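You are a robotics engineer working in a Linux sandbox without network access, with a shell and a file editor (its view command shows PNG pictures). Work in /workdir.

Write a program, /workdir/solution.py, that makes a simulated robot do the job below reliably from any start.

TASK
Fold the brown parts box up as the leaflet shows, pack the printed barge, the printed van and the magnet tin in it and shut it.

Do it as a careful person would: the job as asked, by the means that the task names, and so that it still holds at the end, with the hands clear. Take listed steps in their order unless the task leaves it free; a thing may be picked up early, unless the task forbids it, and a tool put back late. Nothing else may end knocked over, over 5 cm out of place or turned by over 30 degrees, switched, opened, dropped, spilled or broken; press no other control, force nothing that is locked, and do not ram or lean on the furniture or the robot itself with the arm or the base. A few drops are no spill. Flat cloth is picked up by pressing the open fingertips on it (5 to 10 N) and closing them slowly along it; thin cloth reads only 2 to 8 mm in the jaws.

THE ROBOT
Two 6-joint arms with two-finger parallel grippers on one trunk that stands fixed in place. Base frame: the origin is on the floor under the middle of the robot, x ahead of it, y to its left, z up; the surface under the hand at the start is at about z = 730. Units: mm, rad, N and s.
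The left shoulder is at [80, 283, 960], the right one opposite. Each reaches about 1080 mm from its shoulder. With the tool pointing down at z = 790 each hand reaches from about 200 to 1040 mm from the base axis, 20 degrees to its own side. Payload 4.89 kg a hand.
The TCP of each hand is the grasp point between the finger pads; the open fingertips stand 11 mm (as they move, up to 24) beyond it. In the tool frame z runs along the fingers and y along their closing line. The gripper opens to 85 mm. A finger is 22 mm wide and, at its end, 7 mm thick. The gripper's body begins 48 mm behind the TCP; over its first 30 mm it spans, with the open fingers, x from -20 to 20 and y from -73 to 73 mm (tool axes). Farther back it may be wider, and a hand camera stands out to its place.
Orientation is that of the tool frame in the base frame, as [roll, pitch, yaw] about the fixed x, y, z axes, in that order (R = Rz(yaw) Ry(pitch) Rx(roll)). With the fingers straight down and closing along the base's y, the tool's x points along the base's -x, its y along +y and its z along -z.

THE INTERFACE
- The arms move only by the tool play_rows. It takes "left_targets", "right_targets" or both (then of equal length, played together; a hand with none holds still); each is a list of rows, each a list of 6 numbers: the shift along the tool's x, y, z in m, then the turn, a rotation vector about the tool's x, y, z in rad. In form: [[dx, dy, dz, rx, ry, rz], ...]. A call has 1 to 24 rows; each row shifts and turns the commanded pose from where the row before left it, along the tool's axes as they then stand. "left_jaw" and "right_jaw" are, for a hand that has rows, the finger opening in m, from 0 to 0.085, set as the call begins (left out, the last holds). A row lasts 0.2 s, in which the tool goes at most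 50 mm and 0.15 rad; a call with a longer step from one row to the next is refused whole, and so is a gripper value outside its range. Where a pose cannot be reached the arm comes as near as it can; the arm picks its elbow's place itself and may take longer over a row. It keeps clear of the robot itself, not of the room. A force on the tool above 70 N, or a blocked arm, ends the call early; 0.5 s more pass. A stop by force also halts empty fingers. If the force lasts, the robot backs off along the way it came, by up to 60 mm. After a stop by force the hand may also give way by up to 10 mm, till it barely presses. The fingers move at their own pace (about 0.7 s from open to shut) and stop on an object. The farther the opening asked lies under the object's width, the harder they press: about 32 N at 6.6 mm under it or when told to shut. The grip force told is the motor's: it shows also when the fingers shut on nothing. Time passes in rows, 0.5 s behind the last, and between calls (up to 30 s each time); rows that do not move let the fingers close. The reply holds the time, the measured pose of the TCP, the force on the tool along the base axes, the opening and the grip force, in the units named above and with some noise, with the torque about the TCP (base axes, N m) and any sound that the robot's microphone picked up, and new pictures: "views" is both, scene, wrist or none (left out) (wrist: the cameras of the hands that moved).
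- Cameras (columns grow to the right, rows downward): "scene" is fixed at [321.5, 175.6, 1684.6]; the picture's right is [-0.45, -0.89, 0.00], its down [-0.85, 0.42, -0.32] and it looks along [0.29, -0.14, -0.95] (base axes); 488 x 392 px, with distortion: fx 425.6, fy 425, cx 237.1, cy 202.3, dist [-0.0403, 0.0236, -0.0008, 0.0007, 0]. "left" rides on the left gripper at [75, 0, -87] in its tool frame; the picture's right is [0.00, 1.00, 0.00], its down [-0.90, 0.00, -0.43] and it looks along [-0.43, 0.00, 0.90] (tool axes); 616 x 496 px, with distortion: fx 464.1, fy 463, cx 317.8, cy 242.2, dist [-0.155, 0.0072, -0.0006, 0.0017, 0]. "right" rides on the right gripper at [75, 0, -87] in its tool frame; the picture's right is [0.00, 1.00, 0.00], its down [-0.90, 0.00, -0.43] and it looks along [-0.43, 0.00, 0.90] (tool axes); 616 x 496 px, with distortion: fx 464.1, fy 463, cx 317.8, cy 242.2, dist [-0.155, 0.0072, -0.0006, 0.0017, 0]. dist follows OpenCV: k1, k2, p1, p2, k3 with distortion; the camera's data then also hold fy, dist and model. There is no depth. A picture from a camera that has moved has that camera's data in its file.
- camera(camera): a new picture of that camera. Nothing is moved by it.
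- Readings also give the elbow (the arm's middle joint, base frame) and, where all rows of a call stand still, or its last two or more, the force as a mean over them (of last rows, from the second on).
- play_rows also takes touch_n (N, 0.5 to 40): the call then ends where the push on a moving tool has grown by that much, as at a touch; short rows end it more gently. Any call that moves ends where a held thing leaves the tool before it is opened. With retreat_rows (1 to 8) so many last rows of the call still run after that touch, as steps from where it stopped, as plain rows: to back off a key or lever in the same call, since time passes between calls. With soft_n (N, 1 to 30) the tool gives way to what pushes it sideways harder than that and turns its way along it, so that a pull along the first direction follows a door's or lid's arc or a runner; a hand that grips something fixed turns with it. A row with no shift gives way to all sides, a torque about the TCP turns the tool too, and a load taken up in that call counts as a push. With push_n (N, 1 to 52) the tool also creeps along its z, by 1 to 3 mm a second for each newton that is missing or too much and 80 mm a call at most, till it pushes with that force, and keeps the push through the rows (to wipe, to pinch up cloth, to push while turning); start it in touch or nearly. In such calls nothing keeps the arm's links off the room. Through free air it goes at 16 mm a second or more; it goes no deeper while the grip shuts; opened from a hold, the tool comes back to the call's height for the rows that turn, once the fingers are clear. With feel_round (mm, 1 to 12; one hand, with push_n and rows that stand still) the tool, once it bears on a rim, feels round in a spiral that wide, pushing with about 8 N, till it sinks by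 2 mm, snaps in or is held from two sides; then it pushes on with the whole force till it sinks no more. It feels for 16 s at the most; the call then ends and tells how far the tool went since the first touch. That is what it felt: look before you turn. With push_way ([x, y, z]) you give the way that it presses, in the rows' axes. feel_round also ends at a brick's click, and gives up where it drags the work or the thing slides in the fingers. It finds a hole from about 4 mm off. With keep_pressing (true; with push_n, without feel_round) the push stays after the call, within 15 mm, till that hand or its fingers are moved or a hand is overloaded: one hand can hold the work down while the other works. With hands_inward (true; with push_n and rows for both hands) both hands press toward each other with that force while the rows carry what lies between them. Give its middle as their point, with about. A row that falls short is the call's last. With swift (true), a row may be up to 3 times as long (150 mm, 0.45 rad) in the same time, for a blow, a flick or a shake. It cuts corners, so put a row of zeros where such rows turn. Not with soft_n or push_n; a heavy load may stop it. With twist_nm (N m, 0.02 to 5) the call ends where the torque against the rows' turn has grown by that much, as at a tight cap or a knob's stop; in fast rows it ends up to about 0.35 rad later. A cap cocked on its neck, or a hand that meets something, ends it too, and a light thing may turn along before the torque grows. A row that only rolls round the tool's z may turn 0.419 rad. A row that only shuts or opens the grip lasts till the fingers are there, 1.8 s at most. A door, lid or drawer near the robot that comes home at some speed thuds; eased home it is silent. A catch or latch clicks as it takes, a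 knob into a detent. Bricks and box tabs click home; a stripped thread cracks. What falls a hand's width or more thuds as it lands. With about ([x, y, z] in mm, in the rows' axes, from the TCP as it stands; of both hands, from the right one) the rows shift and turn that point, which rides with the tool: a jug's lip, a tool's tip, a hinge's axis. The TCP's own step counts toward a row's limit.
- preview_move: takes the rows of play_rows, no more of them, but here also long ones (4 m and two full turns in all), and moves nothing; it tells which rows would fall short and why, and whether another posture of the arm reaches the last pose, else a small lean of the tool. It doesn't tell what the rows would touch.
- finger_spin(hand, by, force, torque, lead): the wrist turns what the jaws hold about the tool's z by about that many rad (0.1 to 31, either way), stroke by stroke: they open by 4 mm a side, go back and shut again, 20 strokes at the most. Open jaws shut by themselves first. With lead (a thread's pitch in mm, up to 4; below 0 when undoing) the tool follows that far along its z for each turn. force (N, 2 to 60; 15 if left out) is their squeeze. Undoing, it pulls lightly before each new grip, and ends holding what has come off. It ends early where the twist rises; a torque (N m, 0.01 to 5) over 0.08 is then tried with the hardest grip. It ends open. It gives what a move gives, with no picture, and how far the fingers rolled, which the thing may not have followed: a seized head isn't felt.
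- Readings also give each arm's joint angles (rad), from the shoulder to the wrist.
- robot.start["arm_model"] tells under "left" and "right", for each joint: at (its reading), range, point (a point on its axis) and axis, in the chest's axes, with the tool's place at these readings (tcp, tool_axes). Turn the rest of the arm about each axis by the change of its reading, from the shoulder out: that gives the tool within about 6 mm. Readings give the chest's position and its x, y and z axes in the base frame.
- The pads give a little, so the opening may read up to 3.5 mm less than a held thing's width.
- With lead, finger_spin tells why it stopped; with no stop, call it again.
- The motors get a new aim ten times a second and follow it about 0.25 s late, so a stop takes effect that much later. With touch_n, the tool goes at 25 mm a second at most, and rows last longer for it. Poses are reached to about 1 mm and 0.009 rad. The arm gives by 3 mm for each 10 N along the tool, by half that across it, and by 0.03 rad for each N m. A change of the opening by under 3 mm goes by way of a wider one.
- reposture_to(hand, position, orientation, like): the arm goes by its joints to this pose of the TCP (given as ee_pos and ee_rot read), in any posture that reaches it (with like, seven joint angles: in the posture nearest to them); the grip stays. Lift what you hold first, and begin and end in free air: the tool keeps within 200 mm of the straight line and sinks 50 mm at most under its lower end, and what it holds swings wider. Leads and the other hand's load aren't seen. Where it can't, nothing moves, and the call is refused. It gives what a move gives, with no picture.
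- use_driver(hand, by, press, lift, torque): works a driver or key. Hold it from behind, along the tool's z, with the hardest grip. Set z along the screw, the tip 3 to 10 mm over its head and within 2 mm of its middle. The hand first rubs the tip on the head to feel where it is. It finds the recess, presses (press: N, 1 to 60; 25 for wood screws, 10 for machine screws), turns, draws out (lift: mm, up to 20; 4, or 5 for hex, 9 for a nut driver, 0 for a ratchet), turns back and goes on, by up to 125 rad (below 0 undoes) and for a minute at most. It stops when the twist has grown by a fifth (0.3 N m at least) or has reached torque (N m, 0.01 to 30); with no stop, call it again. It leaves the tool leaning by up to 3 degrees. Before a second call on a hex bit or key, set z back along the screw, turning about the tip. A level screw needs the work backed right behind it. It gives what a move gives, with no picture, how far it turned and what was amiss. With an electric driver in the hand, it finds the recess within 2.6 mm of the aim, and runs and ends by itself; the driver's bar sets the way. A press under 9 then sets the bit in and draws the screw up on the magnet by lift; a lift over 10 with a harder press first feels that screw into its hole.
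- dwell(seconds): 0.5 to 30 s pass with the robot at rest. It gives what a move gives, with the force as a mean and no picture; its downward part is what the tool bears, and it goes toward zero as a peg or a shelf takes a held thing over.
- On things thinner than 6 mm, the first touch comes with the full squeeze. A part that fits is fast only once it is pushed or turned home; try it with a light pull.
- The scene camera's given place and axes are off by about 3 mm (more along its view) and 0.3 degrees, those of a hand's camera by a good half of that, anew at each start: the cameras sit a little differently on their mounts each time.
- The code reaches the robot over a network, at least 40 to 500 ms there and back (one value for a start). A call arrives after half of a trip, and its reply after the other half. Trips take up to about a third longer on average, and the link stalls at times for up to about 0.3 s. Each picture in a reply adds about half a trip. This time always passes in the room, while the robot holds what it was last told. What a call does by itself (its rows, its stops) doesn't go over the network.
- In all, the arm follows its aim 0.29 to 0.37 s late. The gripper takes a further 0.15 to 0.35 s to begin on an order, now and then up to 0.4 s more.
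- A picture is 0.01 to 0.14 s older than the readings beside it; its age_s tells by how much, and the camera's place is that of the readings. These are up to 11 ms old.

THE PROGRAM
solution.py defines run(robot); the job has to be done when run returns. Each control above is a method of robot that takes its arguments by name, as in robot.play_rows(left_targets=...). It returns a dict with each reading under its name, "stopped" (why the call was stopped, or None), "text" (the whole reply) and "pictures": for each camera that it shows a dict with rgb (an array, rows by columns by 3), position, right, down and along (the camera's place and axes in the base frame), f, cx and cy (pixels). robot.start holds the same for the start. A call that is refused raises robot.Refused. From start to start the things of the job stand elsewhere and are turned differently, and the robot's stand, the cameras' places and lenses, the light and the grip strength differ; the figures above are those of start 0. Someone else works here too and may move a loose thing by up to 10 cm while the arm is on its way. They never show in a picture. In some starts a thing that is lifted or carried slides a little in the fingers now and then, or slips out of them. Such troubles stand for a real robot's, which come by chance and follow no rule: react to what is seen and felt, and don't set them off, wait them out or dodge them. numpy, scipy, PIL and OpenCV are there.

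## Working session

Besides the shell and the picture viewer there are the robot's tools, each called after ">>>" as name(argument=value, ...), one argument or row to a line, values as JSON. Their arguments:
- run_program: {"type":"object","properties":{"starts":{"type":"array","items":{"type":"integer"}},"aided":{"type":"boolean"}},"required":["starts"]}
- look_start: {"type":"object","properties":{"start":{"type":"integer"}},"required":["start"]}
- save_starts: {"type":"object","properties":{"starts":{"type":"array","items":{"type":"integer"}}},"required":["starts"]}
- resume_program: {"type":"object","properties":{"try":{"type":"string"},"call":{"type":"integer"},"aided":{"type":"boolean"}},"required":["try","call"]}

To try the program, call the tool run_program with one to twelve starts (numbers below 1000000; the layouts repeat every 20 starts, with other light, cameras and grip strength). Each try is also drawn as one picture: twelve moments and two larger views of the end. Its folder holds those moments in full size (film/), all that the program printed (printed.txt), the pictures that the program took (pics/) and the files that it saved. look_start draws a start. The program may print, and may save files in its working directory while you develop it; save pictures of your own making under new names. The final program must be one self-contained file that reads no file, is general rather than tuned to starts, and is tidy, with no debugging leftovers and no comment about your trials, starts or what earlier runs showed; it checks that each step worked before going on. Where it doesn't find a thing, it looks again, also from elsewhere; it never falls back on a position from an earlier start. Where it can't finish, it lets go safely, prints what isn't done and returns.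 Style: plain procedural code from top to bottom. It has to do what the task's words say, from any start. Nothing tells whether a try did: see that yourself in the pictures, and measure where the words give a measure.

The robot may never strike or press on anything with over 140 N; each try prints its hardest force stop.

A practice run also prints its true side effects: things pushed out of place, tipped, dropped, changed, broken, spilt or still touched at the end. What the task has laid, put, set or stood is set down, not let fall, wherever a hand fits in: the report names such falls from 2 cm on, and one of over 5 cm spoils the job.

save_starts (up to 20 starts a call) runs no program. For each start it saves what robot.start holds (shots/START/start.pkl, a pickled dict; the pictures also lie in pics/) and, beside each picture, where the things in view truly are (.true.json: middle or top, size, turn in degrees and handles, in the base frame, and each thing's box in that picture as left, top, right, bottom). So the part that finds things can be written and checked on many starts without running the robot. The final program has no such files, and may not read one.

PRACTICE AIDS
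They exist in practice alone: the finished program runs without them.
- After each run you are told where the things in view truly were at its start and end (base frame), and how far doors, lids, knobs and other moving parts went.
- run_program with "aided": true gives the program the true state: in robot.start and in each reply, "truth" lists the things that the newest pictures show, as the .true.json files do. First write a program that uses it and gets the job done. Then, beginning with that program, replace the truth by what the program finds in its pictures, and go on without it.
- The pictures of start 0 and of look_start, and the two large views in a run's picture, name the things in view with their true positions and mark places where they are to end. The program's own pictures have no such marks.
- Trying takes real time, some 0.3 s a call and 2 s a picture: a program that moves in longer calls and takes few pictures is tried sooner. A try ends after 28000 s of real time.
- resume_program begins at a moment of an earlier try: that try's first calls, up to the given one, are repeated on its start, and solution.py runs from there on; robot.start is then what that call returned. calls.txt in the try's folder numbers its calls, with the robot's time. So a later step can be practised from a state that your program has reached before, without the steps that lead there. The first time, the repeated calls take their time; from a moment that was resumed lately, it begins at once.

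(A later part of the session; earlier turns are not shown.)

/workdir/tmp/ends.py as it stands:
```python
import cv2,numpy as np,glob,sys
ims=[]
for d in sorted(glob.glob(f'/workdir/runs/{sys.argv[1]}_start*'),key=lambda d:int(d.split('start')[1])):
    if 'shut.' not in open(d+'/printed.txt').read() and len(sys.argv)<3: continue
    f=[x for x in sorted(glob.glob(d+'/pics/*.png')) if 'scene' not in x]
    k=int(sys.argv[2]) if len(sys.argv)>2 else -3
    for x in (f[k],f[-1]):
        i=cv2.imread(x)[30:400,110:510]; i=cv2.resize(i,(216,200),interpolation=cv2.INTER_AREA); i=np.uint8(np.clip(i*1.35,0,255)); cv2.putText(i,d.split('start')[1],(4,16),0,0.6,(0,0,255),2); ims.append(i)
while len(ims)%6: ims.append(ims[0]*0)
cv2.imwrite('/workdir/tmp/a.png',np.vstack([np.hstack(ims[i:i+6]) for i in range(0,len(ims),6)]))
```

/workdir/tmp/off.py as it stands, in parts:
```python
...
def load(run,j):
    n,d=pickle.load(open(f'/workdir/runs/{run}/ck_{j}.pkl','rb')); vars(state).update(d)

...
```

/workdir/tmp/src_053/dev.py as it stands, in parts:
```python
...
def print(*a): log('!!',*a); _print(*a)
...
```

>>> run_program(
  starts=[52,53,54,55,56,57,58,59,66,60,61,62],
  aided=false,
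)

```text
start 52: the program ran to its end; ended at 1123 s after 369 calls; force stops 0; side effects: none; picture: runs/053_start52/film.png
truly, at the start (base frame, mm): brown parts box middle [596.0, -115.0, 731.0], turned -58.0 degrees; printed barge middle [523.0, 88.0, 739.0], turned -174.0 degrees; brown parts box inside top [597.0, -114.0, 733.0], turned -58.0 degrees; printed van middle [730.0, -356.0, 739.0], turned -114.0 degrees; magnet tin middle [819.0, -185.0, 738.0], turned 2.0 degrees; brown parts box left back ear middle [611.0, 17.0, 731.0], turned to 0.0 degrees (shut 90.0, open 0.0); brown parts box left lid wing middle [687.0, 52.0, 731.0], turned to 0.0 degrees (shut 90.0, open 0.0); brown parts box left side middle [541.0, -27.0, 731.0], turned to 0.0 degrees (shut 90.0, open 0.0); brown parts box back wall middle [667.0, -70.0, 731.0], turned to -0.0 degrees (shut 90.0, open 0.0); brown parts box lid middle [734.0, -28.0, 731.0], turned to -0.0 degrees (shut 90.0, open 0.0); parts box leaflet middle [868.0, 148.0, 863.0], turned -46.0 degrees; brown parts box left front ear middle [467.0, -73.0, 731.0], turned to -0.0 degrees (shut 90.0, open 0.0); brown parts box lid flap middle [797.0, 11.0, 731.0], turned to 0.0 degrees (shut 90.0, open 0.0); brown parts box front wall middle [525.0, -160.0, 731.0], turned to -0.0 degrees (shut 90.0, open 0.0); brown parts box right lid wing middle [786.0, -106.0, 731.0], turned to 0.0 degrees (shut 90.0, open 0.0); brown parts box wall top middle [503.0, -174.0, 731.0], turned to -0.0 degrees (shut 90.0, open 0.0)
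truly, at the end (base frame, mm): brown parts box middle [534.0, -190.0, 731.0], turned -58.0 degrees; printed barge middle [520.0, -153.0, 742.0], turned -148.0 degrees; brown parts box inside top [536.0, -190.0, 733.0], turned -58.0 degrees; printed van middle [537.0, -221.0, 742.0], turned 122.0 degrees; magnet tin middle [573.0, -199.0, 741.0], turned -58.0 degrees
truly, parts that move: brown parts box left back ear turns from 90 (shut) to 0 (open) degrees: 0 at the start, -55.6 to 165.6 on the way, 89.4 at the end; brown parts box left lid wing turns from 90 (shut) to 0 (open) degrees: 0 at the start, 0 to 166 on the way, 94.9 at the end; brown parts box left side turns from 90 (shut) to 0 (open) degrees: 0 at the start, 0 to 153.6 on the way, 91.1 at the end; brown parts box back wall turns from 90 (shut) to 0 (open) degrees: -0 at the start, -0.3 to 90.6 on the way, 87.1 at the end; brown parts box lid turns from 90 (shut) to 0 (open) degrees: -0 at the start, -0.2 to 91.5 on the way, 91.5 at the end; brown parts box left front ear turns from 90 (shut) to 0 (open) degrees: -0 at the start, -55.6 to 163 on the way, 89.6 at the end; brown parts box lid flap turns from 90 (shut) to 0 (open) degrees: 0 at the start, 0 to 113.1 on the way, 87.8 at the end; brown parts box front wall turns from 90 (shut) to 0 (open) degrees: -0 at the start, -0.2 to 90.8 on the way, 89.4 at the end
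The box is folded, packed and shut.

start 53: the program ran to its end; ended at 1138 s after 373 calls; force stops 0; side effects: none; picture: runs/053_start53/film.png
truly, at the start (base frame, mm): brown parts box middle [403.0, 25.0, 731.0], turned -79.0 degrees; printed barge middle [413.0, 232.0, 739.0], turned -52.0 degrees; brown parts box inside top [404.0, 25.0, 733.0], turned -79.0 degrees; printed van middle [350.0, -232.0, 739.0], turned -60.0 degrees; magnet tin middle [505.0, -167.0, 738.0], turned -91.0 degrees; parts box leaflet middle [803.0, 68.0, 863.0], turned -88.0 degrees; brown parts box left lid wing middle [548.0, 148.0, 731.0], turned to 0.0 degrees (shut 90.0, open 0.0); brown parts box lid flap middle [636.0, 69.0, 731.0], turned to 0.0 degrees (shut 90.0, open 0.0); vat film leaflet middle [814.0, -420.0, 863.0], turned -90.0 degrees; brown parts box lid middle [563.0, 55.0, 731.0], turned to -0.0 degrees (shut 90.0, open 0.0); brown parts box left back ear middle [465.0, 142.0, 731.0], turned to 0.0 degrees (shut 90.0, open 0.0); brown parts box back wall middle [485.0, 40.0, 731.0], turned to -0.0 degrees (shut 90.0, open 0.0); brown parts box right lid wing middle [583.0, -36.0, 731.0], turned to 0.0 degrees (shut 90.0, open 0.0); brown parts box right back ear middle [504.0, -62.0, 731.0], turned to 0.0 degrees (shut 90.0, open 0.0); brown parts box left side middle [383.0, 127.0, 731.0], turned to 0.0 degrees (shut 90.0, open 0.0); yellow tray middle [455.0, -425.0, 742.0], turned -90.0 degrees
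truly, at the end (base frame, mm): brown parts box middle [373.0, 11.0, 731.0], turned -62.0 degrees; brown parts box inside top [374.0, 12.0, 733.0], turned -62.0 degrees; thumb nut middle [483.0, -589.0, 832.0], turned -90.0 degrees; yellow tray middle [455.0, -425.0, 742.0], turned -90.0 degrees; vat frame middle [483.0, -675.0, 809.0], turned -90.0 degrees; new film middle [473.0, -675.0, 800.0], turned -90.0 degrees; thumb nut middle [483.0, -761.0, 832.0], turned -90.0 degrees; small printer middle [505.0, -675.0, 837.0], turned -90.0 degrees
truly, parts that move: brown parts box left lid wing turns from 90 (shut) to 0 (open) degrees: 0 at the start, 0 to 167.4 on the way, 95.5 at the end; brown parts box lid flap turns from 90 (shut) to 0 (open) degrees: 0 at the start, 0 to 114.7 on the way, 86.4 at the end; brown parts box lid turns from 90 (shut) to 0 (open) degrees: -0 at the start, -0.2 to 93.1 on the way, 93.1 at the end; brown parts box left back ear turns from 90 (shut) to 0 (open) degrees: 0 at the start, -62.2 to 164.5 on the way, 89.4 at the end; brown parts box back wall turns from 90 (shut) to 0 (open) degrees: -0 at the start, -1 to 90.6 on the way, 87.2 at the end; brown parts box right lid wing turns from 90 (shut) to 0 (open) degrees: 0 at the start, 0 to 171.3 on the way, 97.6 at the end; brown parts box right back ear turns from 90 (shut) to 0 (open) degrees: 0 at the start, -63.9 to 159.3 on the way, 89.4 at the end; brown parts box left side turns from 90 (shut) to 0 (open) degrees: 0 at the start, 0 to 155.6 on the way, 91.3 at the end
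The box is folded, packed and shut.

start 54: the program ran to its end; ended at 1309 s after 385 calls; force stops 0; side effects: none; picture: runs/053_start54/film.png
truly, at the start (base frame, mm): brown parts box middle [711.0, -56.0, 731.0], turned -74.0 degrees; printed barge middle [633.0, 168.0, 739.0], turned -128.0 degrees; brown parts box inside top [712.0, -55.0, 733.0], turned -74.0 degrees; printed van middle [1000.0, -129.0, 739.0], turned 139.0 degrees; magnet tin middle [837.0, -254.0, 738.0], turned -71.0 degrees; brown parts box left front ear middle [598.0, 20.0, 731.0], turned to -0.0 degrees (shut 90.0, open 0.0); brown parts box right front ear middle [657.0, -180.0, 731.0], turned to -0.0 degrees (shut 90.0, open 0.0); brown parts box left side middle [682.0, 44.0, 731.0], turned to 0.0 degrees (shut 90.0, open 0.0); brown parts box inner wall middle [581.0, -94.0, 731.0], turned to 0.0 degrees (shut 90.0, open 0.0); brown parts box wall top middle [605.0, -87.0, 731.0], turned to -0.0 degrees (shut 90.0, open 0.0); brown parts box left back ear middle [762.0, 67.0, 731.0], turned to 0.0 degrees (shut 90.0, open 0.0); brown parts box front wall middle [630.0, -79.0, 731.0], turned to -0.0 degrees (shut 90.0, open 0.0); brown parts box right side middle [740.0, -156.0, 731.0], turned to 0.0 degrees (shut 90.0, open 0.0)
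truly, at the end (base frame, mm): brown parts box middle [577.0, -116.0, 731.0], turned -57.0 degrees; printed barge middle [561.0, -81.0, 742.0], turned -147.0 degrees; brown parts box inside top [578.0, -115.0, 733.0], turned -57.0 degrees; printed van middle [576.0, -144.0, 742.0], turned 121.0 degrees; magnet tin middle [614.0, -126.0, 741.0], turned -56.0 degrees
truly, parts that move: brown parts box left front ear turns from 90 (shut) to 0 (open) degrees: -0 at the start, -29.6 to 164.4 on the way, 89.6 at the end; brown parts box right front ear turns from 90 (shut) to 0 (open) degrees: -0 at the start, -51.1 to 164.7 on the way, 89.6 at the end; brown parts box left side turns from 90 (shut) to 0 (open) degrees: 0 at the start, 0 to 147 on the way, 90.8 at the end; brown parts box inner wall turns from 90 (shut) to 0 (open) degrees: 0 at the start, 0 to 137.1 on the way, 88.9 at the end; brown parts box wall top turns from 90 (shut) to 0 (open) degrees: -0 at the start, -0 to 93.6 on the way, 90.2 at the end; brown parts box left back ear turns from 90 (shut) to 0 (open) degrees: 0 at the start, -29.6 to 166.8 on the way, 89.4 at the end; brown parts box front wall turns from 90 (shut) to 0 (open) degrees: -0 at the start, -0.1 to 90.9 on the way, 89.4 at the end; brown parts box right side turns from 90 (shut) to 0 (open) degrees: 0 at the start, 0 to 152.4 on the way, 91.3 at the end
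The box is folded, packed and shut.

start 55: the program ran to its end; ended at 1547 s after 464 calls; force stops 1, the hardest at 70 N; side effects: printed barge was let fall 4 cm into its place; picture: runs/053_start55/film.png
truly, at the start (base frame, mm): brown parts box middle [337.0, -354.0, 731.0], turned -52.0 degrees; printed barge middle [416.0, -125.0, 739.0], turned -141.0 degrees; brown parts box inside top [339.0, -353.0, 733.0], turned -52.0 degrees; printed van middle [516.0, -637.0, 739.0], turned -128.0 degrees; magnet tin middle [344.0, -623.0, 738.0], turned -78.0 degrees; brown parts box right side middle [402.0, -436.0, 731.0], turned to 0.0 degrees (shut 90.0, open 0.0); brown parts box right front ear middle [333.0, -489.0, 731.0], turned to -0.0 degrees (shut 90.0, open 0.0); brown parts box right back ear middle [467.0, -384.0, 731.0], turned to 0.0 degrees (shut 90.0, open 0.0); brown parts box front wall middle [271.0, -405.0, 731.0], turned to -0.0 degrees (shut 90.0, open 0.0); brown parts box lid flap middle [525.0, -207.0, 731.0], turned to 0.0 degrees (shut 90.0, open 0.0); brown parts box right lid wing middle [526.0, -325.0, 731.0], turned to 0.0 degrees (shut 90.0, open 0.0); brown parts box wall top middle [251.0, -421.0, 731.0], turned to -0.0 degrees (shut 90.0, open 0.0); brown parts box back wall middle [404.0, -302.0, 731.0], turned to -0.0 degrees (shut 90.0, open 0.0); brown parts box inner wall middle [231.0, -437.0, 731.0], turned to 0.0 degrees (shut 90.0, open 0.0); brown parts box left lid wing middle [411.0, -178.0, 731.0], turned to 0.0 degrees (shut 90.0, open 0.0); brown parts box lid middle [466.0, -253.0, 731.0], turned to -0.0 degrees (shut 90.0, open 0.0)
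truly, at the end (base frame, mm): brown parts box middle [358.0, -388.0, 731.0], turned -22.0 degrees; printed barge middle [319.0, -369.0, 742.0], turned -112.0 degrees; brown parts box inside top [358.0, -387.0, 733.0], turned -22.0 degrees; printed van middle [374.0, -413.0, 742.0], turned 158.0 degrees; magnet tin middle [344.0, -623.0, 738.0], turned -78.0 degrees; brown parts box lid flap middle [402.0, -279.0, 887.0], turned to 49.5 degrees (shut 90.0, open 0.0); brown parts box left lid wing middle [324.0, -272.0, 826.0], turned to 98.2 degrees (shut 90.0, open 0.0); brown parts box lid middle [399.0, -286.0, 818.0], turned to 25.5 degrees (shut 90.0, open 0.0); brown parts box wall top middle [336.0, -442.0, 777.0], turned to 85.2 degrees (shut 90.0, open 0.0); brown parts box right lid wing middle [463.0, -328.0, 826.0], turned to 98.1 degrees (shut 90.0, open 0.0); brown parts box left side middle [282.0, -358.0, 754.0], turned to 90.5 degrees (shut 90.0, open 0.0); brown parts box left back ear middle [328.0, -313.0, 754.0], turned to 89.0 degrees (shut 90.0, open 0.0); brown parts box left front ear middle [287.0, -422.0, 754.0], turned to 89.6 degrees (shut 90.0, open 0.0); brown parts box inner wall middle [337.0, -439.0, 755.0], turned to 93.8 degrees (shut 90.0, open 0.0); brown parts box front wall middle [335.0, -445.0, 754.0], turned to 89.4 degrees (shut 90.0, open 0.0); brown parts box back wall middle [387.0, -317.0, 748.0], turned to 46.6 degrees (shut 90.0, open 0.0)
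truly, parts that move: brown parts box right side turns from 90 (shut) to 0 (open) degrees: 0 at the start, 0 to 154.6 on the way, 91.2 at the end; brown parts box right front ear turns from 90 (shut) to 0 (open) degrees: -0 at the start, -58.7 to 163.7 on the way, 89.6 at the end; brown parts box right back ear turns from 90 (shut) to 0 (open) degrees: 0 at the start, -58.7 to 161.4 on the way, 87.7 at the end; brown parts box front wall turns from 90 (shut) to 0 (open) degrees: -0 at the start, -0.3 to 90.9 on the way, 89.4 at the end; brown parts box lid flap turns from 90 (shut) to 0 (open) degrees: 0 at the start, 0 to 90 on the way, 49.5 at the end; brown parts box right lid wing turns from 90 (shut) to 0 (open) degrees: 0 at the start, 0 to 170.3 on the way, 98.1 at the end; brown parts box wall top turns from 90 (shut) to 0 (open) degrees: -0 at the start, -0 to 87.9 on the way, 85.2 at the end; brown parts box back wall turns from 90 (shut) to 0 (open) degrees: -0 at the start, -0.4 to 90.5 on the way, 46.6 at the end
fold_front: stopped in row 6 (right hand): the force on the tool passed its limit at 70 N (the readings are from after the stop); the commanded pose is now the measured one
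pack: the right arm fell short
pack: the fingers missed the barge
pack: the right arm fell short
pack: the fingers missed the barge
pack: the fingers missed the barge
pack: the fingers missed the barge
Not done: pack the barge, pack the tin, shut the lid, take the hands away

start 56: the program ran to its end; ended at 1236 s after 376 calls; force stops 0; side effects: none; picture: runs/053_start56/film.png
truly, at the start (base frame, mm): brown parts box middle [603.0, -90.0, 731.0], turned -48.0 degrees; printed barge middle [492.0, 122.0, 739.0], turned 179.0 degrees; brown parts box inside top [604.0, -89.0, 733.0], turned -48.0 degrees; printed van middle [893.0, -56.0, 739.0], turned 131.0 degrees; magnet tin middle [806.0, -162.0, 738.0], turned 145.0 degrees; brown parts box left back ear middle [596.0, 43.0, 731.0], turned to 0.0 degrees (shut 90.0, open 0.0); brown parts box left lid wing middle [664.0, 90.0, 731.0], turned to 0.0 degrees (shut 90.0, open 0.0); brown parts box left side middle [533.0, -13.0, 731.0], turned to 0.0 degrees (shut 90.0, open 0.0); brown parts box back wall middle [666.0, -34.0, 731.0], turned to -0.0 degrees (shut 90.0, open 0.0); brown parts box lid middle [725.0, 18.0, 731.0], turned to -0.0 degrees (shut 90.0, open 0.0); brown parts box left front ear middle [469.0, -71.0, 731.0], turned to -0.0 degrees (shut 90.0, open 0.0); brown parts box right front ear middle [608.0, -226.0, 731.0], turned to -0.0 degrees (shut 90.0, open 0.0); brown parts box right side middle [672.0, -168.0, 731.0], turned to 0.0 degrees (shut 90.0, open 0.0); brown parts box lid flap middle [780.0, 68.0, 731.0], turned to 0.0 degrees (shut 90.0, open 0.0); brown parts box front wall middle [540.0, -147.0, 731.0], turned to -0.0 degrees (shut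 90.0, open 0.0); brown parts box wall top middle [521.0, -164.0, 731.0], turned to -0.0 degrees (shut 90.0, open 0.0)
truly, at the end (base frame, mm): brown parts box middle [580.0, -113.0, 731.0], turned -51.0 degrees; printed barge middle [559.0, -76.0, 742.0], turned -140.0 degrees; brown parts box inside top [582.0, -112.0, 733.0], turned -51.0 degrees; printed van middle [585.0, -142.0, 742.0], turned 131.0 degrees; magnet tin middle [619.0, -114.0, 741.0], turned 130.0 degrees
truly, parts that move: brown parts box left back ear turns from 90 (shut) to 0 (open) degrees: 0 at the start, -57.5 to 159.3 on the way, 89.4 at the end; brown parts box left lid wing turns from 90 (shut) to 0 (open) degrees: 0 at the start, 0 to 165.8 on the way, 95.3 at the end; brown parts box left side turns from 90 (shut) to 0 (open) degrees: 0 at the start, 0 to 154.2 on the way, 90.6 at the end; brown parts box back wall turns from 90 (shut) to 0 (open) degrees: -0 at the start, -0.2 to 90.6 on the way, 87.2 at the end; brown parts box lid turns from 90 (shut) to 0 (open) degrees: -0 at the start, -0.2 to 92.5 on the way, 92.5 at the end; brown parts box left front ear turns from 90 (shut) to 0 (open) degrees: -0 at the start, -57.6 to 160.4 on the way, 89.6 at the end; brown parts box right front ear turns from 90 (shut) to 0 (open) degrees: -0 at the start, -68.7 to 163 on the way, 89.6 at the end; brown parts box right side turns from 90 (shut) to 0 (open) degrees: 0 at the start, 0 to 157.6 on the way, 91.5 at the end
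The box is folded, packed and shut.

start 57: the program ran to its end; ended at 1203 s after 379 calls; force stops 0; side effects: none; picture: runs/053_start57/film.png
truly, at the start (base frame, mm): brown parts box middle [555.0, -34.0, 731.0], turned -37.0 degrees; printed barge middle [416.0, 135.0, 739.0], turned -168.0 degrees; brown parts box inside top [556.0, -32.0, 733.0], turned -37.0 degrees; printed van middle [740.0, -65.0, 739.0], turned -167.0 degrees; magnet tin middle [818.0, 21.0, 738.0], turned -101.0 degrees; brown parts box right front ear middle [585.0, -166.0, 731.0], turned to -0.0 degrees (shut 90.0, open 0.0); brown parts box inner wall middle [473.0, -142.0, 731.0], turned to -0.0 degrees (shut 90.0, open 0.0); brown parts box right side middle [638.0, -97.0, 731.0], turned to 0.0 degrees (shut 90.0, open 0.0); brown parts box wall top middle [489.0, -121.0, 731.0], turned to -0.0 degrees (shut 90.0, open 0.0); brown parts box front wall middle [504.0, -101.0, 731.0], turned to -0.0 degrees (shut 90.0, open 0.0); brown parts box left lid wing middle [582.0, 155.0, 731.0], turned to 0.0 degrees (shut 90.0, open 0.0); brown parts box left back ear middle [523.0, 96.0, 731.0], turned to 0.0 degrees (shut 90.0, open 0.0); brown parts box lid flap middle [699.0, 155.0, 731.0], turned to 0.0 degrees (shut 90.0, open 0.0); brown parts box lid middle [654.0, 96.0, 731.0], turned to -0.0 degrees (shut 90.0, open 0.0); brown parts box right back ear middle [689.0, -30.0, 731.0], turned to 0.0 degrees (shut 90.0, open 0.0); brown parts box back wall middle [606.0, 33.0, 731.0], turned to -0.0 degrees (shut 90.0, open 0.0)
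truly, at the end (base frame, mm): brown parts box middle [539.0, -36.0, 731.0], turned -32.0 degrees; printed barge middle [508.0, -6.0, 742.0], turned -122.0 degrees; brown parts box inside top [540.0, -34.0, 733.0], turned -32.0 degrees; printed van middle [551.0, -60.0, 742.0], turned 150.0 degrees; magnet tin middle [575.0, -26.0, 741.0], turned -32.0 degrees
truly, parts that move: brown parts box right front ear turns from 90 (shut) to 0 (open) degrees: -0 at the start, -66.3 to 163.3 on the way, 89.6 at the end; brown parts box inner wall turns from 90 (shut) to 0 (open) degrees: -0 at the start, -0 to 122.6 on the way, 86.2 at the end; brown parts box right side turns from 90 (shut) to 0 (open) degrees: 0 at the start, 0 to 156.9 on the way, 90.9 at the end; brown parts box wall top turns from 90 (shut) to 0 (open) degrees: -0 at the start, -0 to 94.9 on the way, 92.9 at the end; brown parts box front wall turns from 90 (shut) to 0 (open) degrees: -0 at the start, -0.2 to 90.7 on the way, 89.4 at the end; brown parts box left lid wing turns from 90 (shut) to 0 (open) degrees: 0 at the start, 0 to 166.9 on the way, 95.6 at the end; brown parts box left back ear turns from 90 (shut) to 0 (open) degrees: 0 at the start, -51.8 to 158.9 on the way, 89.4 at the end; brown parts box lid flap turns from 90 (shut) to 0 (open) degrees: 0 at the start, 0 to 108.3 on the way, 86.5 at the end
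The box is folded, packed and shut.

start 58: the program ran to its end; ended at 1273 s after 369 calls; force stops 1, the hardest at 70 N; side effects: none; picture: runs/053_start58/film.png
truly, at the start (base frame, mm): brown parts box middle [600.0, 47.0, 731.0], turned 127.0 degrees; printed barge middle [402.0, 156.0, 739.0], turned -113.0 degrees; brown parts box inside top [599.0, 46.0, 733.0], turned 127.0 degrees; printed van middle [821.0, 76.0, 739.0], turned 130.0 degrees; magnet tin middle [940.0, 43.0, 738.0], turned -134.0 degrees; brown parts box right front ear middle [607.0, 183.0, 731.0], turned to -0.0 degrees (shut 90.0, open 0.0); parts box leaflet middle [886.0, 314.0, 863.0], turned -45.0 degrees; brown parts box inner wall middle [709.0, 129.0, 731.0], turned to 0.0 degrees (shut 90.0, open 0.0); brown parts box wall top middle [688.0, 113.0, 731.0], turned to -0.0 degrees (shut 90.0, open 0.0); brown parts box right side middle [538.0, 131.0, 731.0], turned to -0.0 degrees (shut 90.0, open 0.0); brown parts box front wall middle [667.0, 98.0, 731.0], turned to -0.0 degrees (shut 90.0, open 0.0); brown parts box left back ear middle [595.0, -86.0, 731.0], turned to 0.0 degrees (shut 90.0, open 0.0); brown parts box right back ear middle [471.0, 81.0, 731.0], turned to 0.0 degrees (shut 90.0, open 0.0); brown parts box left lid wing middle [523.0, -127.0, 731.0], turned to 0.0 degrees (shut 90.0, open 0.0); brown parts box left side middle [662.0, -36.0, 731.0], turned to -0.0 degrees (shut 90.0, open 0.0); brown parts box left front ear middle [732.0, 16.0, 731.0], turned to -0.0 degrees (shut 90.0, open 0.0)
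truly, at the end (base frame, mm): brown parts box middle [694.0, 106.0, 731.0], turned 152.0 degrees; brown parts box inside top [693.0, 105.0, 733.0], turned 152.0 degrees
truly, parts that move: brown parts box right front ear turns from 90 (shut) to 0 (open) degrees: -0 at the start, -54.1 to 162 on the way, 89.6 at the end; brown parts box inner wall turns from 90 (shut) to 0 (open) degrees: 0 at the start, 0 to 102.7 on the way, 95.8 at the end; brown parts box wall top turns from 90 (shut) to 0 (open) degrees: -0 at the start, -0 to 98.3 on the way, 83.3 at the end; brown parts box right side turns from 90 (shut) to 0 (open) degrees: -0 at the start, -0 to 153.2 on the way, 90.1 at the end; brown parts box front wall turns from 90 (shut) to 0 (open) degrees: -0 at the start, -0.2 to 90.6 on the way, 89.4 at the end; brown parts box left back ear turns from 90 (shut) to 0 (open) degrees: 0 at the start, -62 to 160.4 on the way, 89.4 at the end; brown parts box right back ear turns from 90 (shut) to 0 (open) degrees: 0 at the start, -54.1 to 162.3 on the way, 89.4 at the end; brown parts box left lid wing turns from 90 (shut) to 0 (open) degrees: 0 at the start, 0 to 169.9 on the way, 98.2 at the end
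fold_front: stopped in row 3 (left hand): the force on the tool passed its limit at 70 N (the readings are from after the stop); the commanded pose is now the measured one
The box is folded, packed and shut.

start 59: the program ran to its end; ended at 1305 s after 391 calls; force stops 0; side effects: none; picture: runs/053_start59/film.png
truly, at the start (base frame, mm): brown parts box middle [726.0, 23.0, 731.0], turned 53.0 degrees; printed barge middle [433.0, 63.0, 739.0], turned -16.0 degrees; brown parts box inside top [725.0, 24.0, 733.0], turned 53.0 degrees; printed van middle [821.0, -201.0, 739.0], turned -77.0 degrees; magnet tin middle [701.0, -188.0, 738.0], turned 65.0 degrees; brown parts box lid flap middle [535.0, 165.0, 731.0], turned to 0.0 degrees (shut 90.0, open 0.0); brown parts box lid middle [595.0, 120.0, 731.0], turned to -0.0 degrees (shut 90.0, open 0.0); brown parts box right lid wing middle [649.0, 197.0, 731.0], turned to 0.0 degrees (shut 90.0, open 0.0); brown parts box back wall middle [659.0, 73.0, 731.0], turned to -0.0 degrees (shut 90.0, open 0.0); brown parts box left lid wing middle [537.0, 47.0, 731.0], turned to 0.0 degrees (shut 90.0, open 0.0); brown parts box right back ear middle [721.0, 157.0, 731.0], turned to 0.0 degrees (shut 90.0, open 0.0); brown parts box left back ear middle [597.0, -11.0, 731.0], turned to 0.0 degrees (shut 90.0, open 0.0); brown parts box right side middle [788.0, 107.0, 731.0], turned to 0.0 degrees (shut 90.0, open 0.0); parts box leaflet middle [880.0, 278.0, 863.0], turned -42.0 degrees; brown parts box left side middle [664.0, -60.0, 731.0], turned to 0.0 degrees (shut 90.0, open 0.0); brown parts box left front ear middle [734.0, -112.0, 731.0], turned to -0.0 degrees (shut 90.0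, open 0.0)
truly, at the end (base frame, mm): brown parts box middle [691.0, 22.0, 731.0], turned 51.0 degrees; brown parts box inside top [690.0, 23.0, 733.0], turned 51.0 degrees
truly, parts that move: brown parts box lid flap turns from 90 (shut) to 0 (open) degrees: 0 at the start, 0 to 115.2 on the way, 87.5 at the end; brown parts box lid turns from 90 (shut) to 0 (open) degrees: -0 at the start, -0.2 to 91.8 on the way, 91.8 at the end; brown parts box right lid wing turns from 90 (shut) to 0 (open) degrees: 0 at the start, 0 to 167.2 on the way, 96.2 at the end; brown parts box back wall turns from 90 (shut) to 0 (open) degrees: -0 at the start, -0.5 to 90.6 on the way, 87.1 at the end; brown parts box left lid wing turns from 90 (shut) to 0 (open) degrees: 0 at the start, 0 to 167.5 on the way, 96.5 at the end; brown parts box right back ear turns from 90 (shut) to 0 (open) degrees: 0 at the start, -53.8 to 161.3 on the way, 89.4 at the end; brown parts box left back ear turns from 90 (shut) to 0 (open) degrees: 0 at the start, -51.4 to 163.2 on the way, 89.4 at the end; brown parts box right side turns from 90 (shut) to 0 (open) degrees: 0 at the start, 0 to 153.1 on the way, 91 at the end
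The box is folded, packed and shut.

start 66: the program ran to its end; ended at 1163 s after 367 calls; force stops 0; side effects: none; picture: runs/053_start66/film.png
truly, at the start (base frame, mm): brown parts box middle [600.0, -71.0, 731.0], turned -22.0 degrees; printed barge middle [479.0, 138.0, 739.0], turned 132.0 degrees; brown parts box inside top [601.0, -69.0, 733.0], turned -22.0 degrees; printed van middle [800.0, -114.0, 739.0], turned -150.0 degrees; magnet tin middle [759.0, -343.0, 738.0], turned -76.0 degrees; brown parts box left lid wing middle [576.0, 118.0, 731.0], turned to 0.0 degrees (shut 90.0, open 0.0); brown parts box left back ear middle [536.0, 46.0, 731.0], turned to 0.0 degrees (shut 90.0, open 0.0); brown parts box lid flap middle [690.0, 149.0, 731.0], turned to 0.0 degrees (shut 90.0, open 0.0); brown parts box lid middle [662.0, 80.0, 731.0], turned to -0.0 degrees (shut 90.0, open 0.0); brown parts box back wall middle [632.0, 7.0, 731.0], turned to -0.0 degrees (shut 90.0, open 0.0); brown parts box left side middle [504.0, -31.0, 731.0], turned to 0.0 degrees (shut 90.0, open 0.0); parts box leaflet middle [860.0, 228.0, 863.0], turned -46.0 degrees; brown parts box right lid wing middle [749.0, 48.0, 731.0], turned to 0.0 degrees (shut 90.0, open 0.0); brown parts box right front ear middle [664.0, -190.0, 731.0], turned to -0.0 degrees (shut 90.0, open 0.0); brown parts box inner wall middle [549.0, -196.0, 731.0], turned to 0.0 degrees (shut 90.0, open 0.0); brown parts box right back ear middle [728.0, -32.0, 731.0], turned to 0.0 degrees (shut 90.0, open 0.0)
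truly, at the end (base frame, mm): brown parts box middle [624.0, -167.0, 731.0], turned -22.0 degrees; printed barge middle [592.0, -143.0, 742.0], turned 68.0 degrees; brown parts box inside top [624.0, -165.0, 733.0], turned -22.0 degrees; printed van middle [641.0, -188.0, 742.0], turned 157.0 degrees; magnet tin middle [660.0, -155.0, 741.0], turned -22.0 degrees
truly, parts that move: brown parts box left lid wing turns from 90 (shut) to 0 (open) degrees: 0 at the start, 0 to 166.9 on the way, 95.7 at the end; brown parts box left back ear turns from 90 (shut) to 0 (open) degrees: 0 at the start, -45.2 to 157.6 on the way, 89.4 at the end; brown parts box lid flap turns from 90 (shut) to 0 (open) degrees: 0 at the start, 0 to 105.7 on the way, 86.2 at the end; brown parts box lid turns from 90 (shut) to 0 (open) degrees: -0 at the start, -0.2 to 93.3 on the way, 93.3 at the end; brown parts box back wall turns from 90 (shut) to 0 (open) degrees: -0 at the start, -0.3 to 90.6 on the way, 87.2 at the end; brown parts box left side turns from 90 (shut) to 0 (open) degrees: 0 at the start, 0 to 150.7 on the way, 89.7 at the end; brown parts box right lid wing turns from 90 (shut) to 0 (open) degrees: 0 at the start, 0 to 170.6 on the way, 97.7 at the end; brown parts box right front ear turns from 90 (shut) to 0 (open) degrees: -0 at the start, -45.4 to 165 on the way, 89.6 at the end
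pack: the fingers missed the tin
The box is folded, packed and shut.

start 60: the program ran to its end; ended at 1187 s after 388 calls; force stops 0; side effects: none; picture: runs/053_start60/film.png
truly, at the start (base frame, mm): brown parts box middle [587.0, 86.0, 731.0], turned -8.0 degrees; printed barge middle [462.0, 236.0, 739.0], turned 159.0 degrees; brown parts box inside top [587.0, 88.0, 733.0], turned -8.0 degrees; printed van middle [798.0, 150.0, 739.0], turned -70.0 degrees; magnet tin middle [707.0, -139.0, 738.0], turned -70.0 degrees; brown parts box lid flap middle [621.0, 321.0, 731.0], turned to 0.0 degrees (shut 90.0, open 0.0); brown parts box lid middle [611.0, 248.0, 731.0], turned to -0.0 degrees (shut 90.0, open 0.0); brown parts box left lid wing middle [519.0, 264.0, 731.0], turned to 0.0 degrees (shut 90.0, open 0.0); brown parts box right lid wing middle [704.0, 237.0, 731.0], turned to 0.0 degrees (shut 90.0, open 0.0); brown parts box back wall middle [599.0, 169.0, 731.0], turned to 0.0 degrees (shut 90.0, open 0.0); brown parts box left back ear middle [496.0, 184.0, 731.0], turned to -0.0 degrees (shut 90.0, open 0.0); brown parts box inner wall middle [568.0, -48.0, 731.0], turned to -0.0 degrees (shut 90.0, open 0.0); brown parts box right back ear middle [702.0, 154.0, 731.0], turned to 0.0 degrees (shut 90.0, open 0.0); brown parts box wall top middle [571.0, -23.0, 731.0], turned to -0.0 degrees (shut 90.0, open 0.0); parts box leaflet middle [895.0, 313.0, 863.0], turned -49.0 degrees; brown parts box right front ear middle [678.0, -15.0, 731.0], turned to -0.0 degrees (shut 90.0, open 0.0)
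truly, at the end (base frame, mm): brown parts box middle [600.0, -33.0, 731.0], turned 0.0 degrees; printed barge middle [561.0, -24.0, 742.0], turned 90.0 degrees; brown parts box inside top [600.0, -31.0, 733.0], turned 0.0 degrees; printed van middle [630.0, -47.0, 742.0], turned 1.0 degrees; magnet tin middle [631.0, -5.0, 741.0], turned -1.0 degrees
truly, parts that move: brown parts box lid flap turns from 90 (shut) to 0 (open) degrees: 0 at the start, 0 to 112.4 on the way, 87.7 at the end; brown parts box lid turns from 90 (shut) to 0 (open) degrees: -0 at the start, -0.2 to 91.6 on the way, 91.6 at the end; brown parts box left lid wing turns from 90 (shut) to 0 (open) degrees: 0 at the start, 0 to 169.5 on the way, 96.8 at the end; brown parts box right lid wing turns from 90 (shut) to 0 (open) degrees: 0 at the start, 0 to 167.7 on the way, 95.7 at the end; brown parts box back wall turns from 90 (shut) to 0 (open) degrees: 0 at the start, -0.3 to 90.6 on the way, 87.1 at the end; brown parts box left back ear turns from 90 (shut) to 0 (open) degrees: -0 at the start, -59.2 to 163.3 on the way, 89.4 at the end; brown parts box inner wall turns from 90 (shut) to 0 (open) degrees: -0 at the start, -0 to 109.7 on the way, 85.1 at the end; brown parts box right back ear turns from 90 (shut) to 0 (open) degrees: 0 at the start, -63.4 to 156.5 on the way, 89.4 at the end
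pack: the fingers missed the tin
The box is folded, packed and shut.

start 61: the program ran to its end; ended at 1120 s after 357 calls; force stops 0; side effects: none; picture: runs/053_start61/film.png
truly, at the start (base frame, mm): brown parts box middle [558.0, -9.0, 731.0], turned -46.0 degrees; printed barge middle [360.0, 94.0, 739.0], turned 172.0 degrees; brown parts box inside top [559.0, -7.0, 733.0], turned -46.0 degrees; printed van middle [674.0, -198.0, 739.0], turned -97.0 degrees; magnet tin middle [844.0, -260.0, 738.0], turned -115.0 degrees; brown parts box left back ear middle [546.0, 124.0, 731.0], turned to 0.0 degrees (shut 90.0, open 0.0); brown parts box left lid wing middle [613.0, 174.0, 731.0], turned to 0.0 degrees (shut 90.0, open 0.0); brown parts box left side middle [486.0, 66.0, 731.0], turned to 0.0 degrees (shut 90.0, open 0.0); brown parts box right front ear middle [568.0, -144.0, 731.0], turned to -0.0 degrees (shut 90.0, open 0.0); brown parts box back wall middle [619.0, 50.0, 731.0], turned to -0.0 degrees (shut 90.0, open 0.0); brown parts box lid middle [676.0, 105.0, 731.0], turned to -0.0 degrees (shut 90.0, open 0.0); brown parts box left front ear middle [423.0, 6.0, 731.0], turned to -0.0 degrees (shut 90.0, open 0.0); brown parts box right side middle [630.0, -83.0, 731.0], turned to 0.0 degrees (shut 90.0, open 0.0); brown parts box lid flap middle [729.0, 157.0, 731.0], turned to 0.0 degrees (shut 90.0, open 0.0); brown parts box inner wall middle [460.0, -103.0, 731.0], turned to 0.0 degrees (shut 90.0, open 0.0); brown parts box front wall middle [497.0, -67.0, 731.0], turned to -0.0 degrees (shut 90.0, open 0.0)
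truly, at the end (base frame, mm): brown parts box middle [492.0, -83.0, 731.0], turned -46.0 degrees; printed barge middle [468.0, -52.0, 742.0], turned -136.0 degrees; brown parts box inside top [493.0, -82.0, 733.0], turned -46.0 degrees; printed van middle [502.0, -115.0, 742.0], turned 134.0 degrees; magnet tin middle [532.0, -87.0, 741.0], turned -47.0 degrees
truly, parts that move: brown parts box left back ear turns from 90 (shut) to 0 (open) degrees: 0 at the start, -64 to 162.8 on the way, 89.4 at the end; brown parts box left lid wing turns from 90 (shut) to 0 (open) degrees: 0 at the start, 0 to 169.3 on the way, 97.1 at the end; brown parts box left side turns from 90 (shut) to 0 (open) degrees: 0 at the start, 0 to 156.2 on the way, 90.8 at the end; brown parts box right front ear turns from 90 (shut) to 0 (open) degrees: -0 at the start, -40.7 to 162.5 on the way, 89.6 at the end; brown parts box back wall turns from 90 (shut) to 0 (open) degrees: -0 at the start, -0.3 to 90.6 on the way, 87.2 at the end; brown parts box lid turns from 90 (shut) to 0 (open) degrees: -0 at the start, -0.2 to 93.5 on the way, 93.5 at the end; brown parts box left front ear turns from 90 (shut) to 0 (open) degrees: -0 at the start, -64.1 to 159.7 on the way, 89.6 at the end; brown parts box right side turns from 90 (shut) to 0 (open) degrees: 0 at the start, 0 to 149.6 on the way, 90.6 at the end
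pack: the fingers missed the van
The box is folded, packed and shut.

start 62: the program ran to its end; ended at 1296 s after 375 calls; force stops 0; side effects: none; picture: runs/053_start62/film.png
truly, at the start (base frame, mm): brown parts box middle [553.0, -80.0, 731.0], turned -48.0 degrees; printed barge middle [508.0, 214.0, 739.0], turned -103.0 degrees; brown parts box inside top [554.0, -78.0, 733.0], turned -48.0 degrees; printed van middle [780.0, -126.0, 739.0], turned -110.0 degrees; magnet tin middle [693.0, -239.0, 738.0], turned -47.0 degrees; parts box leaflet middle [777.0, 238.0, 863.0], turned -31.0 degrees; brown parts box left lid wing middle [614.0, 101.0, 731.0], turned to 0.0 degrees (shut 90.0, open 0.0); brown parts box lid flap middle [730.0, 79.0, 731.0], turned to 0.0 degrees (shut 90.0, open 0.0); brown parts box right front ear middle [558.0, -215.0, 731.0], turned to -0.0 degrees (shut 90.0, open 0.0); brown parts box lid middle [675.0, 29.0, 731.0], turned to -0.0 degrees (shut 90.0, open 0.0); brown parts box left back ear middle [546.0, 54.0, 731.0], turned to 0.0 degrees (shut 90.0, open 0.0); brown parts box right side middle [623.0, -157.0, 731.0], turned to 0.0 degrees (shut 90.0, open 0.0); brown parts box inner wall middle [452.0, -170.0, 731.0], turned to -0.0 degrees (shut 90.0, open 0.0); brown parts box back wall middle [616.0, -23.0, 731.0], turned to -0.0 degrees (shut 90.0, open 0.0); brown parts box wall top middle [471.0, -153.0, 731.0], turned to -0.0 degrees (shut 90.0, open 0.0); brown parts box front wall middle [490.0, -136.0, 731.0], turned to -0.0 degrees (shut 90.0, open 0.0)
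truly, at the end (base frame, mm): brown parts box middle [533.0, -86.0, 731.0], turned -66.0 degrees; printed barge middle [517.0, -50.0, 742.0], turned -157.0 degrees; brown parts box inside top [534.0, -85.0, 733.0], turned -66.0 degrees; printed van middle [531.0, -121.0, 742.0], turned 115.0 degrees; magnet tin middle [569.0, -103.0, 741.0], turned -67.0 degrees
truly, parts that move: brown parts box left lid wing turns from 90 (shut) to 0 (open) degrees: 0 at the start, 0 to 168.2 on the way, 97 at the end; brown parts box lid flap turns from 90 (shut) to 0 (open) degrees: 0 at the start, 0 to 102.9 on the way, 85.8 at the end; brown parts box right front ear turns from 90 (shut) to 0 (open) degrees: -0 at the start, -52.2 to 163.2 on the way, 89.6 at the end; brown parts box lid turns from 90 (shut) to 0 (open) degrees: -0 at the start, -0.2 to 93.6 on the way, 93.6 at the end; brown parts box left back ear turns from 90 (shut) to 0 (open) degrees: 0 at the start, -66.5 to 160.6 on the way, 89.4 at the end; brown parts box right side turns from 90 (shut) to 0 (open) degrees: 0 at the start, 0 to 152.7 on the way, 91.4 at the end; brown parts box inner wall turns from 90 (shut) to 0 (open) degrees: -0 at the start, -0 to 137.4 on the way, 88.7 at the end; brown parts box back wall turns from 90 (shut) to 0 (open) degrees: -0 at the start, -0.3 to 90.6 on the way, 87.3 at the end
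The box is folded, packed and shut.
```

```bash
cd /workdir; python3 tmp/ends.py 053; head -5 runs/053_start55/calls.txt | cut -c1-300; ls runs/053_start55 runs/053_start55/pics | head -30 | tr '\n' ' '
```

```text
1 1.6 s play_rows
2 7.0 s play_rows
3 8.9 s play_rows
4 11.3 s play_rows
5 11.6 s camera
runs/053_start55: calls.txt film film.png pics printed.txt solution.py  runs/053_start55/pics: 000_left.json 000_left.png 000_right.json 000_right.png 000_scene.json 000_scene.png 006_scene.json 006_scene.png 008_right.json 008_right.png 012_right.json 012_right.png 019_left.json 019_left.png 023_scene.json 023_scene.png 026_right.json 026_right.png 029_right.json 029_right.png 063_right.json 
```

View /workdir/tmp/a.png

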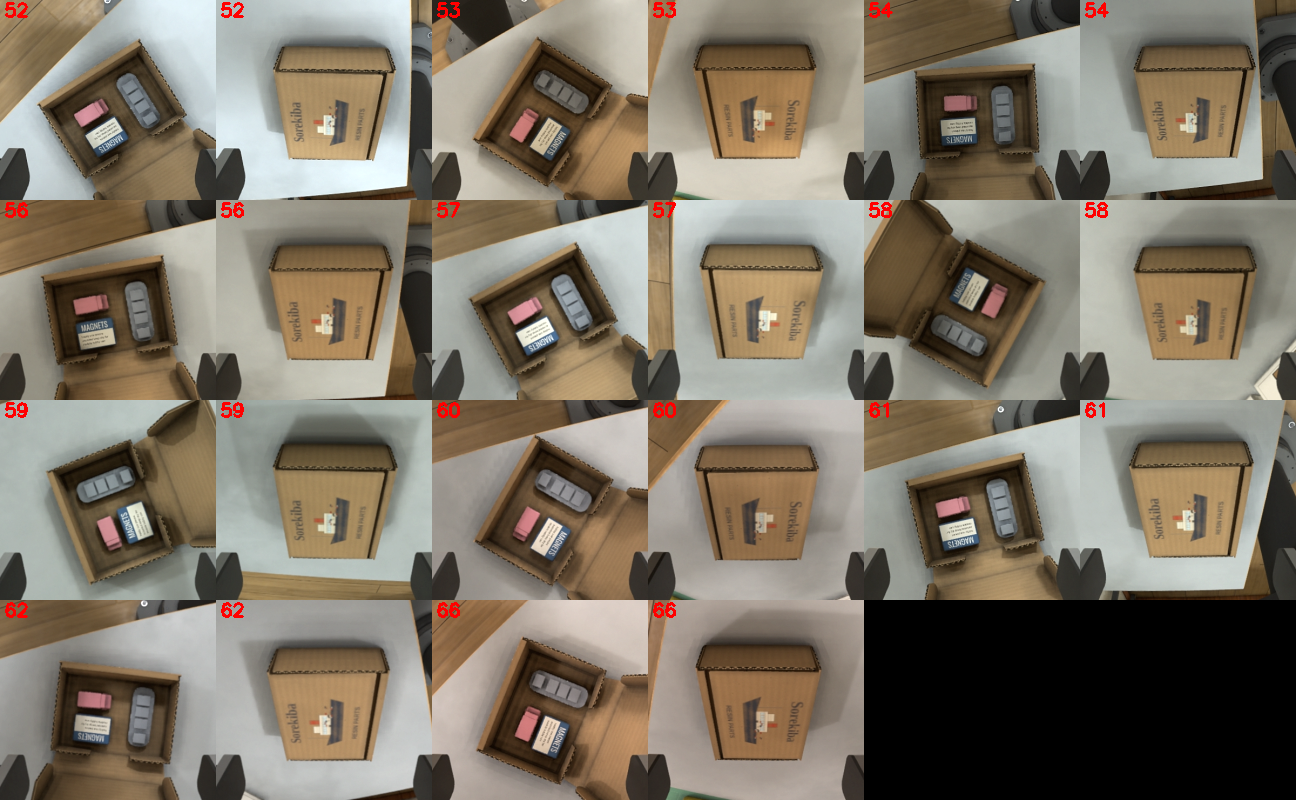

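View /workdir/runs/053_start55/film.png

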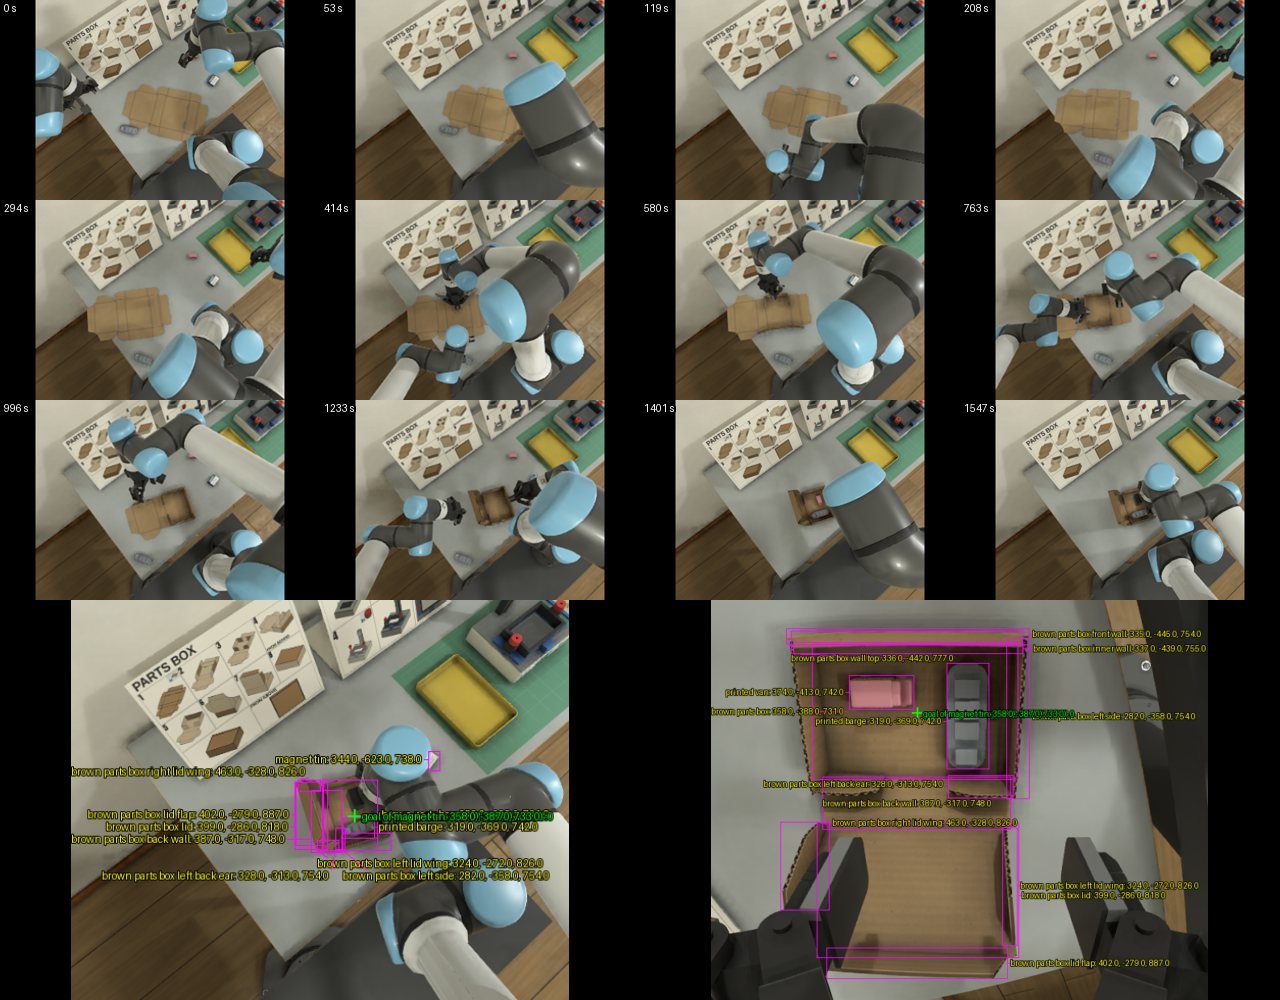

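```bash
cd /workdir && python3 - <<'E'
import glob,json,numpy as np
np.set_printoptions(suppress=True,precision=2)
for f in sorted(glob.glob('runs/053_start55/pics/*.json'))[-26:]:
    j=json.load(open(f)); print(f.split('/')[-1],np.round(j['position']),np.array(j['right']),np.array(j['along']))
E
grep -n camera runs/053_start55/calls.txt | tail -26 | cut -d: -f2 | tr '\n' ';'; echo; awk '$1>=372 && $1<=420' runs/053_start55/calls.txt | tr '\n' ';'
```

```text
332_right.json [ 393. -283. 1111.] [-0.  1. -0.] [ 0.01 -0.   -1.  ]
339_left.json [ 283. -223. 1048.] [0.38 0.93 0.  ] [ 0.4  -0.16 -0.9 ]
363_right.json [ 394. -280. 1111.] [-0.  1.  0.] [ 0.01  0.   -1.  ]
371_left.json [ 453. -135. 1043.] [ 0.93 -0.37  0.  ] [-0.15 -0.39 -0.91]
388_right.json [ 399. -281. 1112.] [-0.  1. -0.] [ 0.01 -0.   -1.  ]
396_left.json [ 443. -174. 1047.] [ 0.92 -0.39 -0.  ] [-0.17 -0.4  -0.9 ]
419_right.json [ 355. -386. 1110.] [0.5  0.86 0.  ] [ 0.01 -0.   -1.  ]
421_right.json [ 465. -689.  955.] [-0.74  0.67  0.  ] [ 0.28  0.32 -0.9 ]
431_right.json [ 357. -385. 1111.] [0.5  0.87 0.  ] [ 0.01 -0.   -1.  ]
434_right.json [ 194. -131.  956.] [-0.5   0.87 -0.  ] [ 0.38  0.21 -0.9 ]
449_scene.json [ 236. -157. 1710.] [-0.63 -0.78  0.  ] [ 0.2  -0.16 -0.97]
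451_right.json [ 370. -354. 1114.] [0. 1. 0.] [ 0.01  0.   -1.  ]
453_right.json [ 342. -610. 1193.] [0.87 0.5  0.  ] [ 0.01 -0.   -1.  ]
456_right.json [ 285. -441.  956.] [-0.93  0.36 -0.  ] [ 0.16  0.4  -0.9 ]
467_scene.json [ 236. -157. 1710.] [-0.63 -0.78  0.  ] [ 0.2  -0.16 -0.97]
469_right.json [ 368. -355. 1110.] [ 0.  1. -0.] [ 0. -0. -1.]
471_right.json [ 341. -615. 1188.] [0.87 0.5  0.01] [ 0.01  0.   -1.  ]
474_right.json [ 287. -441.  958.] [-0.93  0.36 -0.  ] [ 0.16  0.4  -0.9 ]
484_scene.json [ 236. -157. 1710.] [-0.63 -0.78  0.  ] [ 0.2  -0.16 -0.97]
486_right.json [ 369. -349. 1106.] [ 0.  1. -0.] [ 0.01 -0.   -1.  ]
488_right.json [ 347. -625. 1192.] [ 0.87  0.5  -0.  ] [ 0.   -0.01 -1.  ]
491_right.json [ 288. -440.  957.] [-0.93  0.36 -0.  ] [ 0.16  0.41 -0.9 ]
501_scene.json [ 236. -157. 1710.] [-0.63 -0.78  0.  ] [ 0.2  -0.16 -0.97]
503_right.json [ 372. -349. 1112.] [0. 1. 0.] [ 0.01  0.   -1.  ]
505_right.json [ 337. -611. 1191.] [0.87 0.5  0.  ] [ 0.01 -0.01 -1.  ]
508_right.json [ 288. -437.  958.] [-0.93  0.36 -0.  ] [ 0.16  0.4  -0.9 ]
286 998.7 s camera;293 1023.1 s camera;316 1086.7 s camera;323 1111.0 s camera;340 1154.3 s camera;347 1180.8 s camera;369 1253.5 s camera;371 1264.6 s camera;381 1294.8 s camera;383 1303.9 s camera;398 1348.0 s camera;400 1354.3 s camera;402 1363.9 s camera;405 1373.2 s camera;416 1401.3 s camera;418 1407.4 s camera;420 1416.0 s camera;423 1425.6 s camera;433 1452.4 s camera;435 1458.2 s camera;437 1467.6 s camera;440 1477.2 s camera;450 1503.4 s camera;452 1509.2 s camera;454 1518.3 s camera;457 1527.9 s camera;
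372 1267.2 s play_rows;373 1270.7 s play_rows;374 1273.4 s play_rows;375 1276.4 s play_rows;376 1282.1 s play_rows;377 1286.6 s play_rows;378 1288.6 s play_rows;379 1291.7 s play_rows;380 1294.6 s play_rows;381 1294.8 s camera;382 1303.7 s play_rows;383 1303.9 s camera;384 1306.6 s play_rows;385 1310.1 s play_rows;386 1312.8 s play_rows;387 1315.7 s play_rows;388 1321.4 s play_rows;389 1323.1 s play_rows;390 1325.6 s play_rows;391 1328.7 s play_rows;392 1333.4 s play_rows;393 1334.5 s play_rows;394 1336.8 s play_rows;395 1340.1 s play_rows;396 1345.8 s play_rows;397 1347.7 s play_rows;398 1348.0 s camera;399 1354.1 s play_rows;400 1354.3 s camera;401 1363.7 s play_rows;402 1363.9 s camera;403 1371.1 s play_rows;404 1373.0 s play_rows;405 1373.2 s camera;406 1375.9 s play_rows;407 1377.7 s play_rows;408 1380.4 s play_rows;409 1383.1 s play_rows;410 1385.6 s play_rows;411 1387.8 s play_rows;412 1391.2 s play_rows;413 1394.5 s play_rows;414 1396.5 s play_rows;415 1401.0 s play_rows;416 1401.3 s camera;417 1407.2 s play_rows;418 1407.4 s camera;419 1415.8 s play_rows;420 1416.0 s camera;
```

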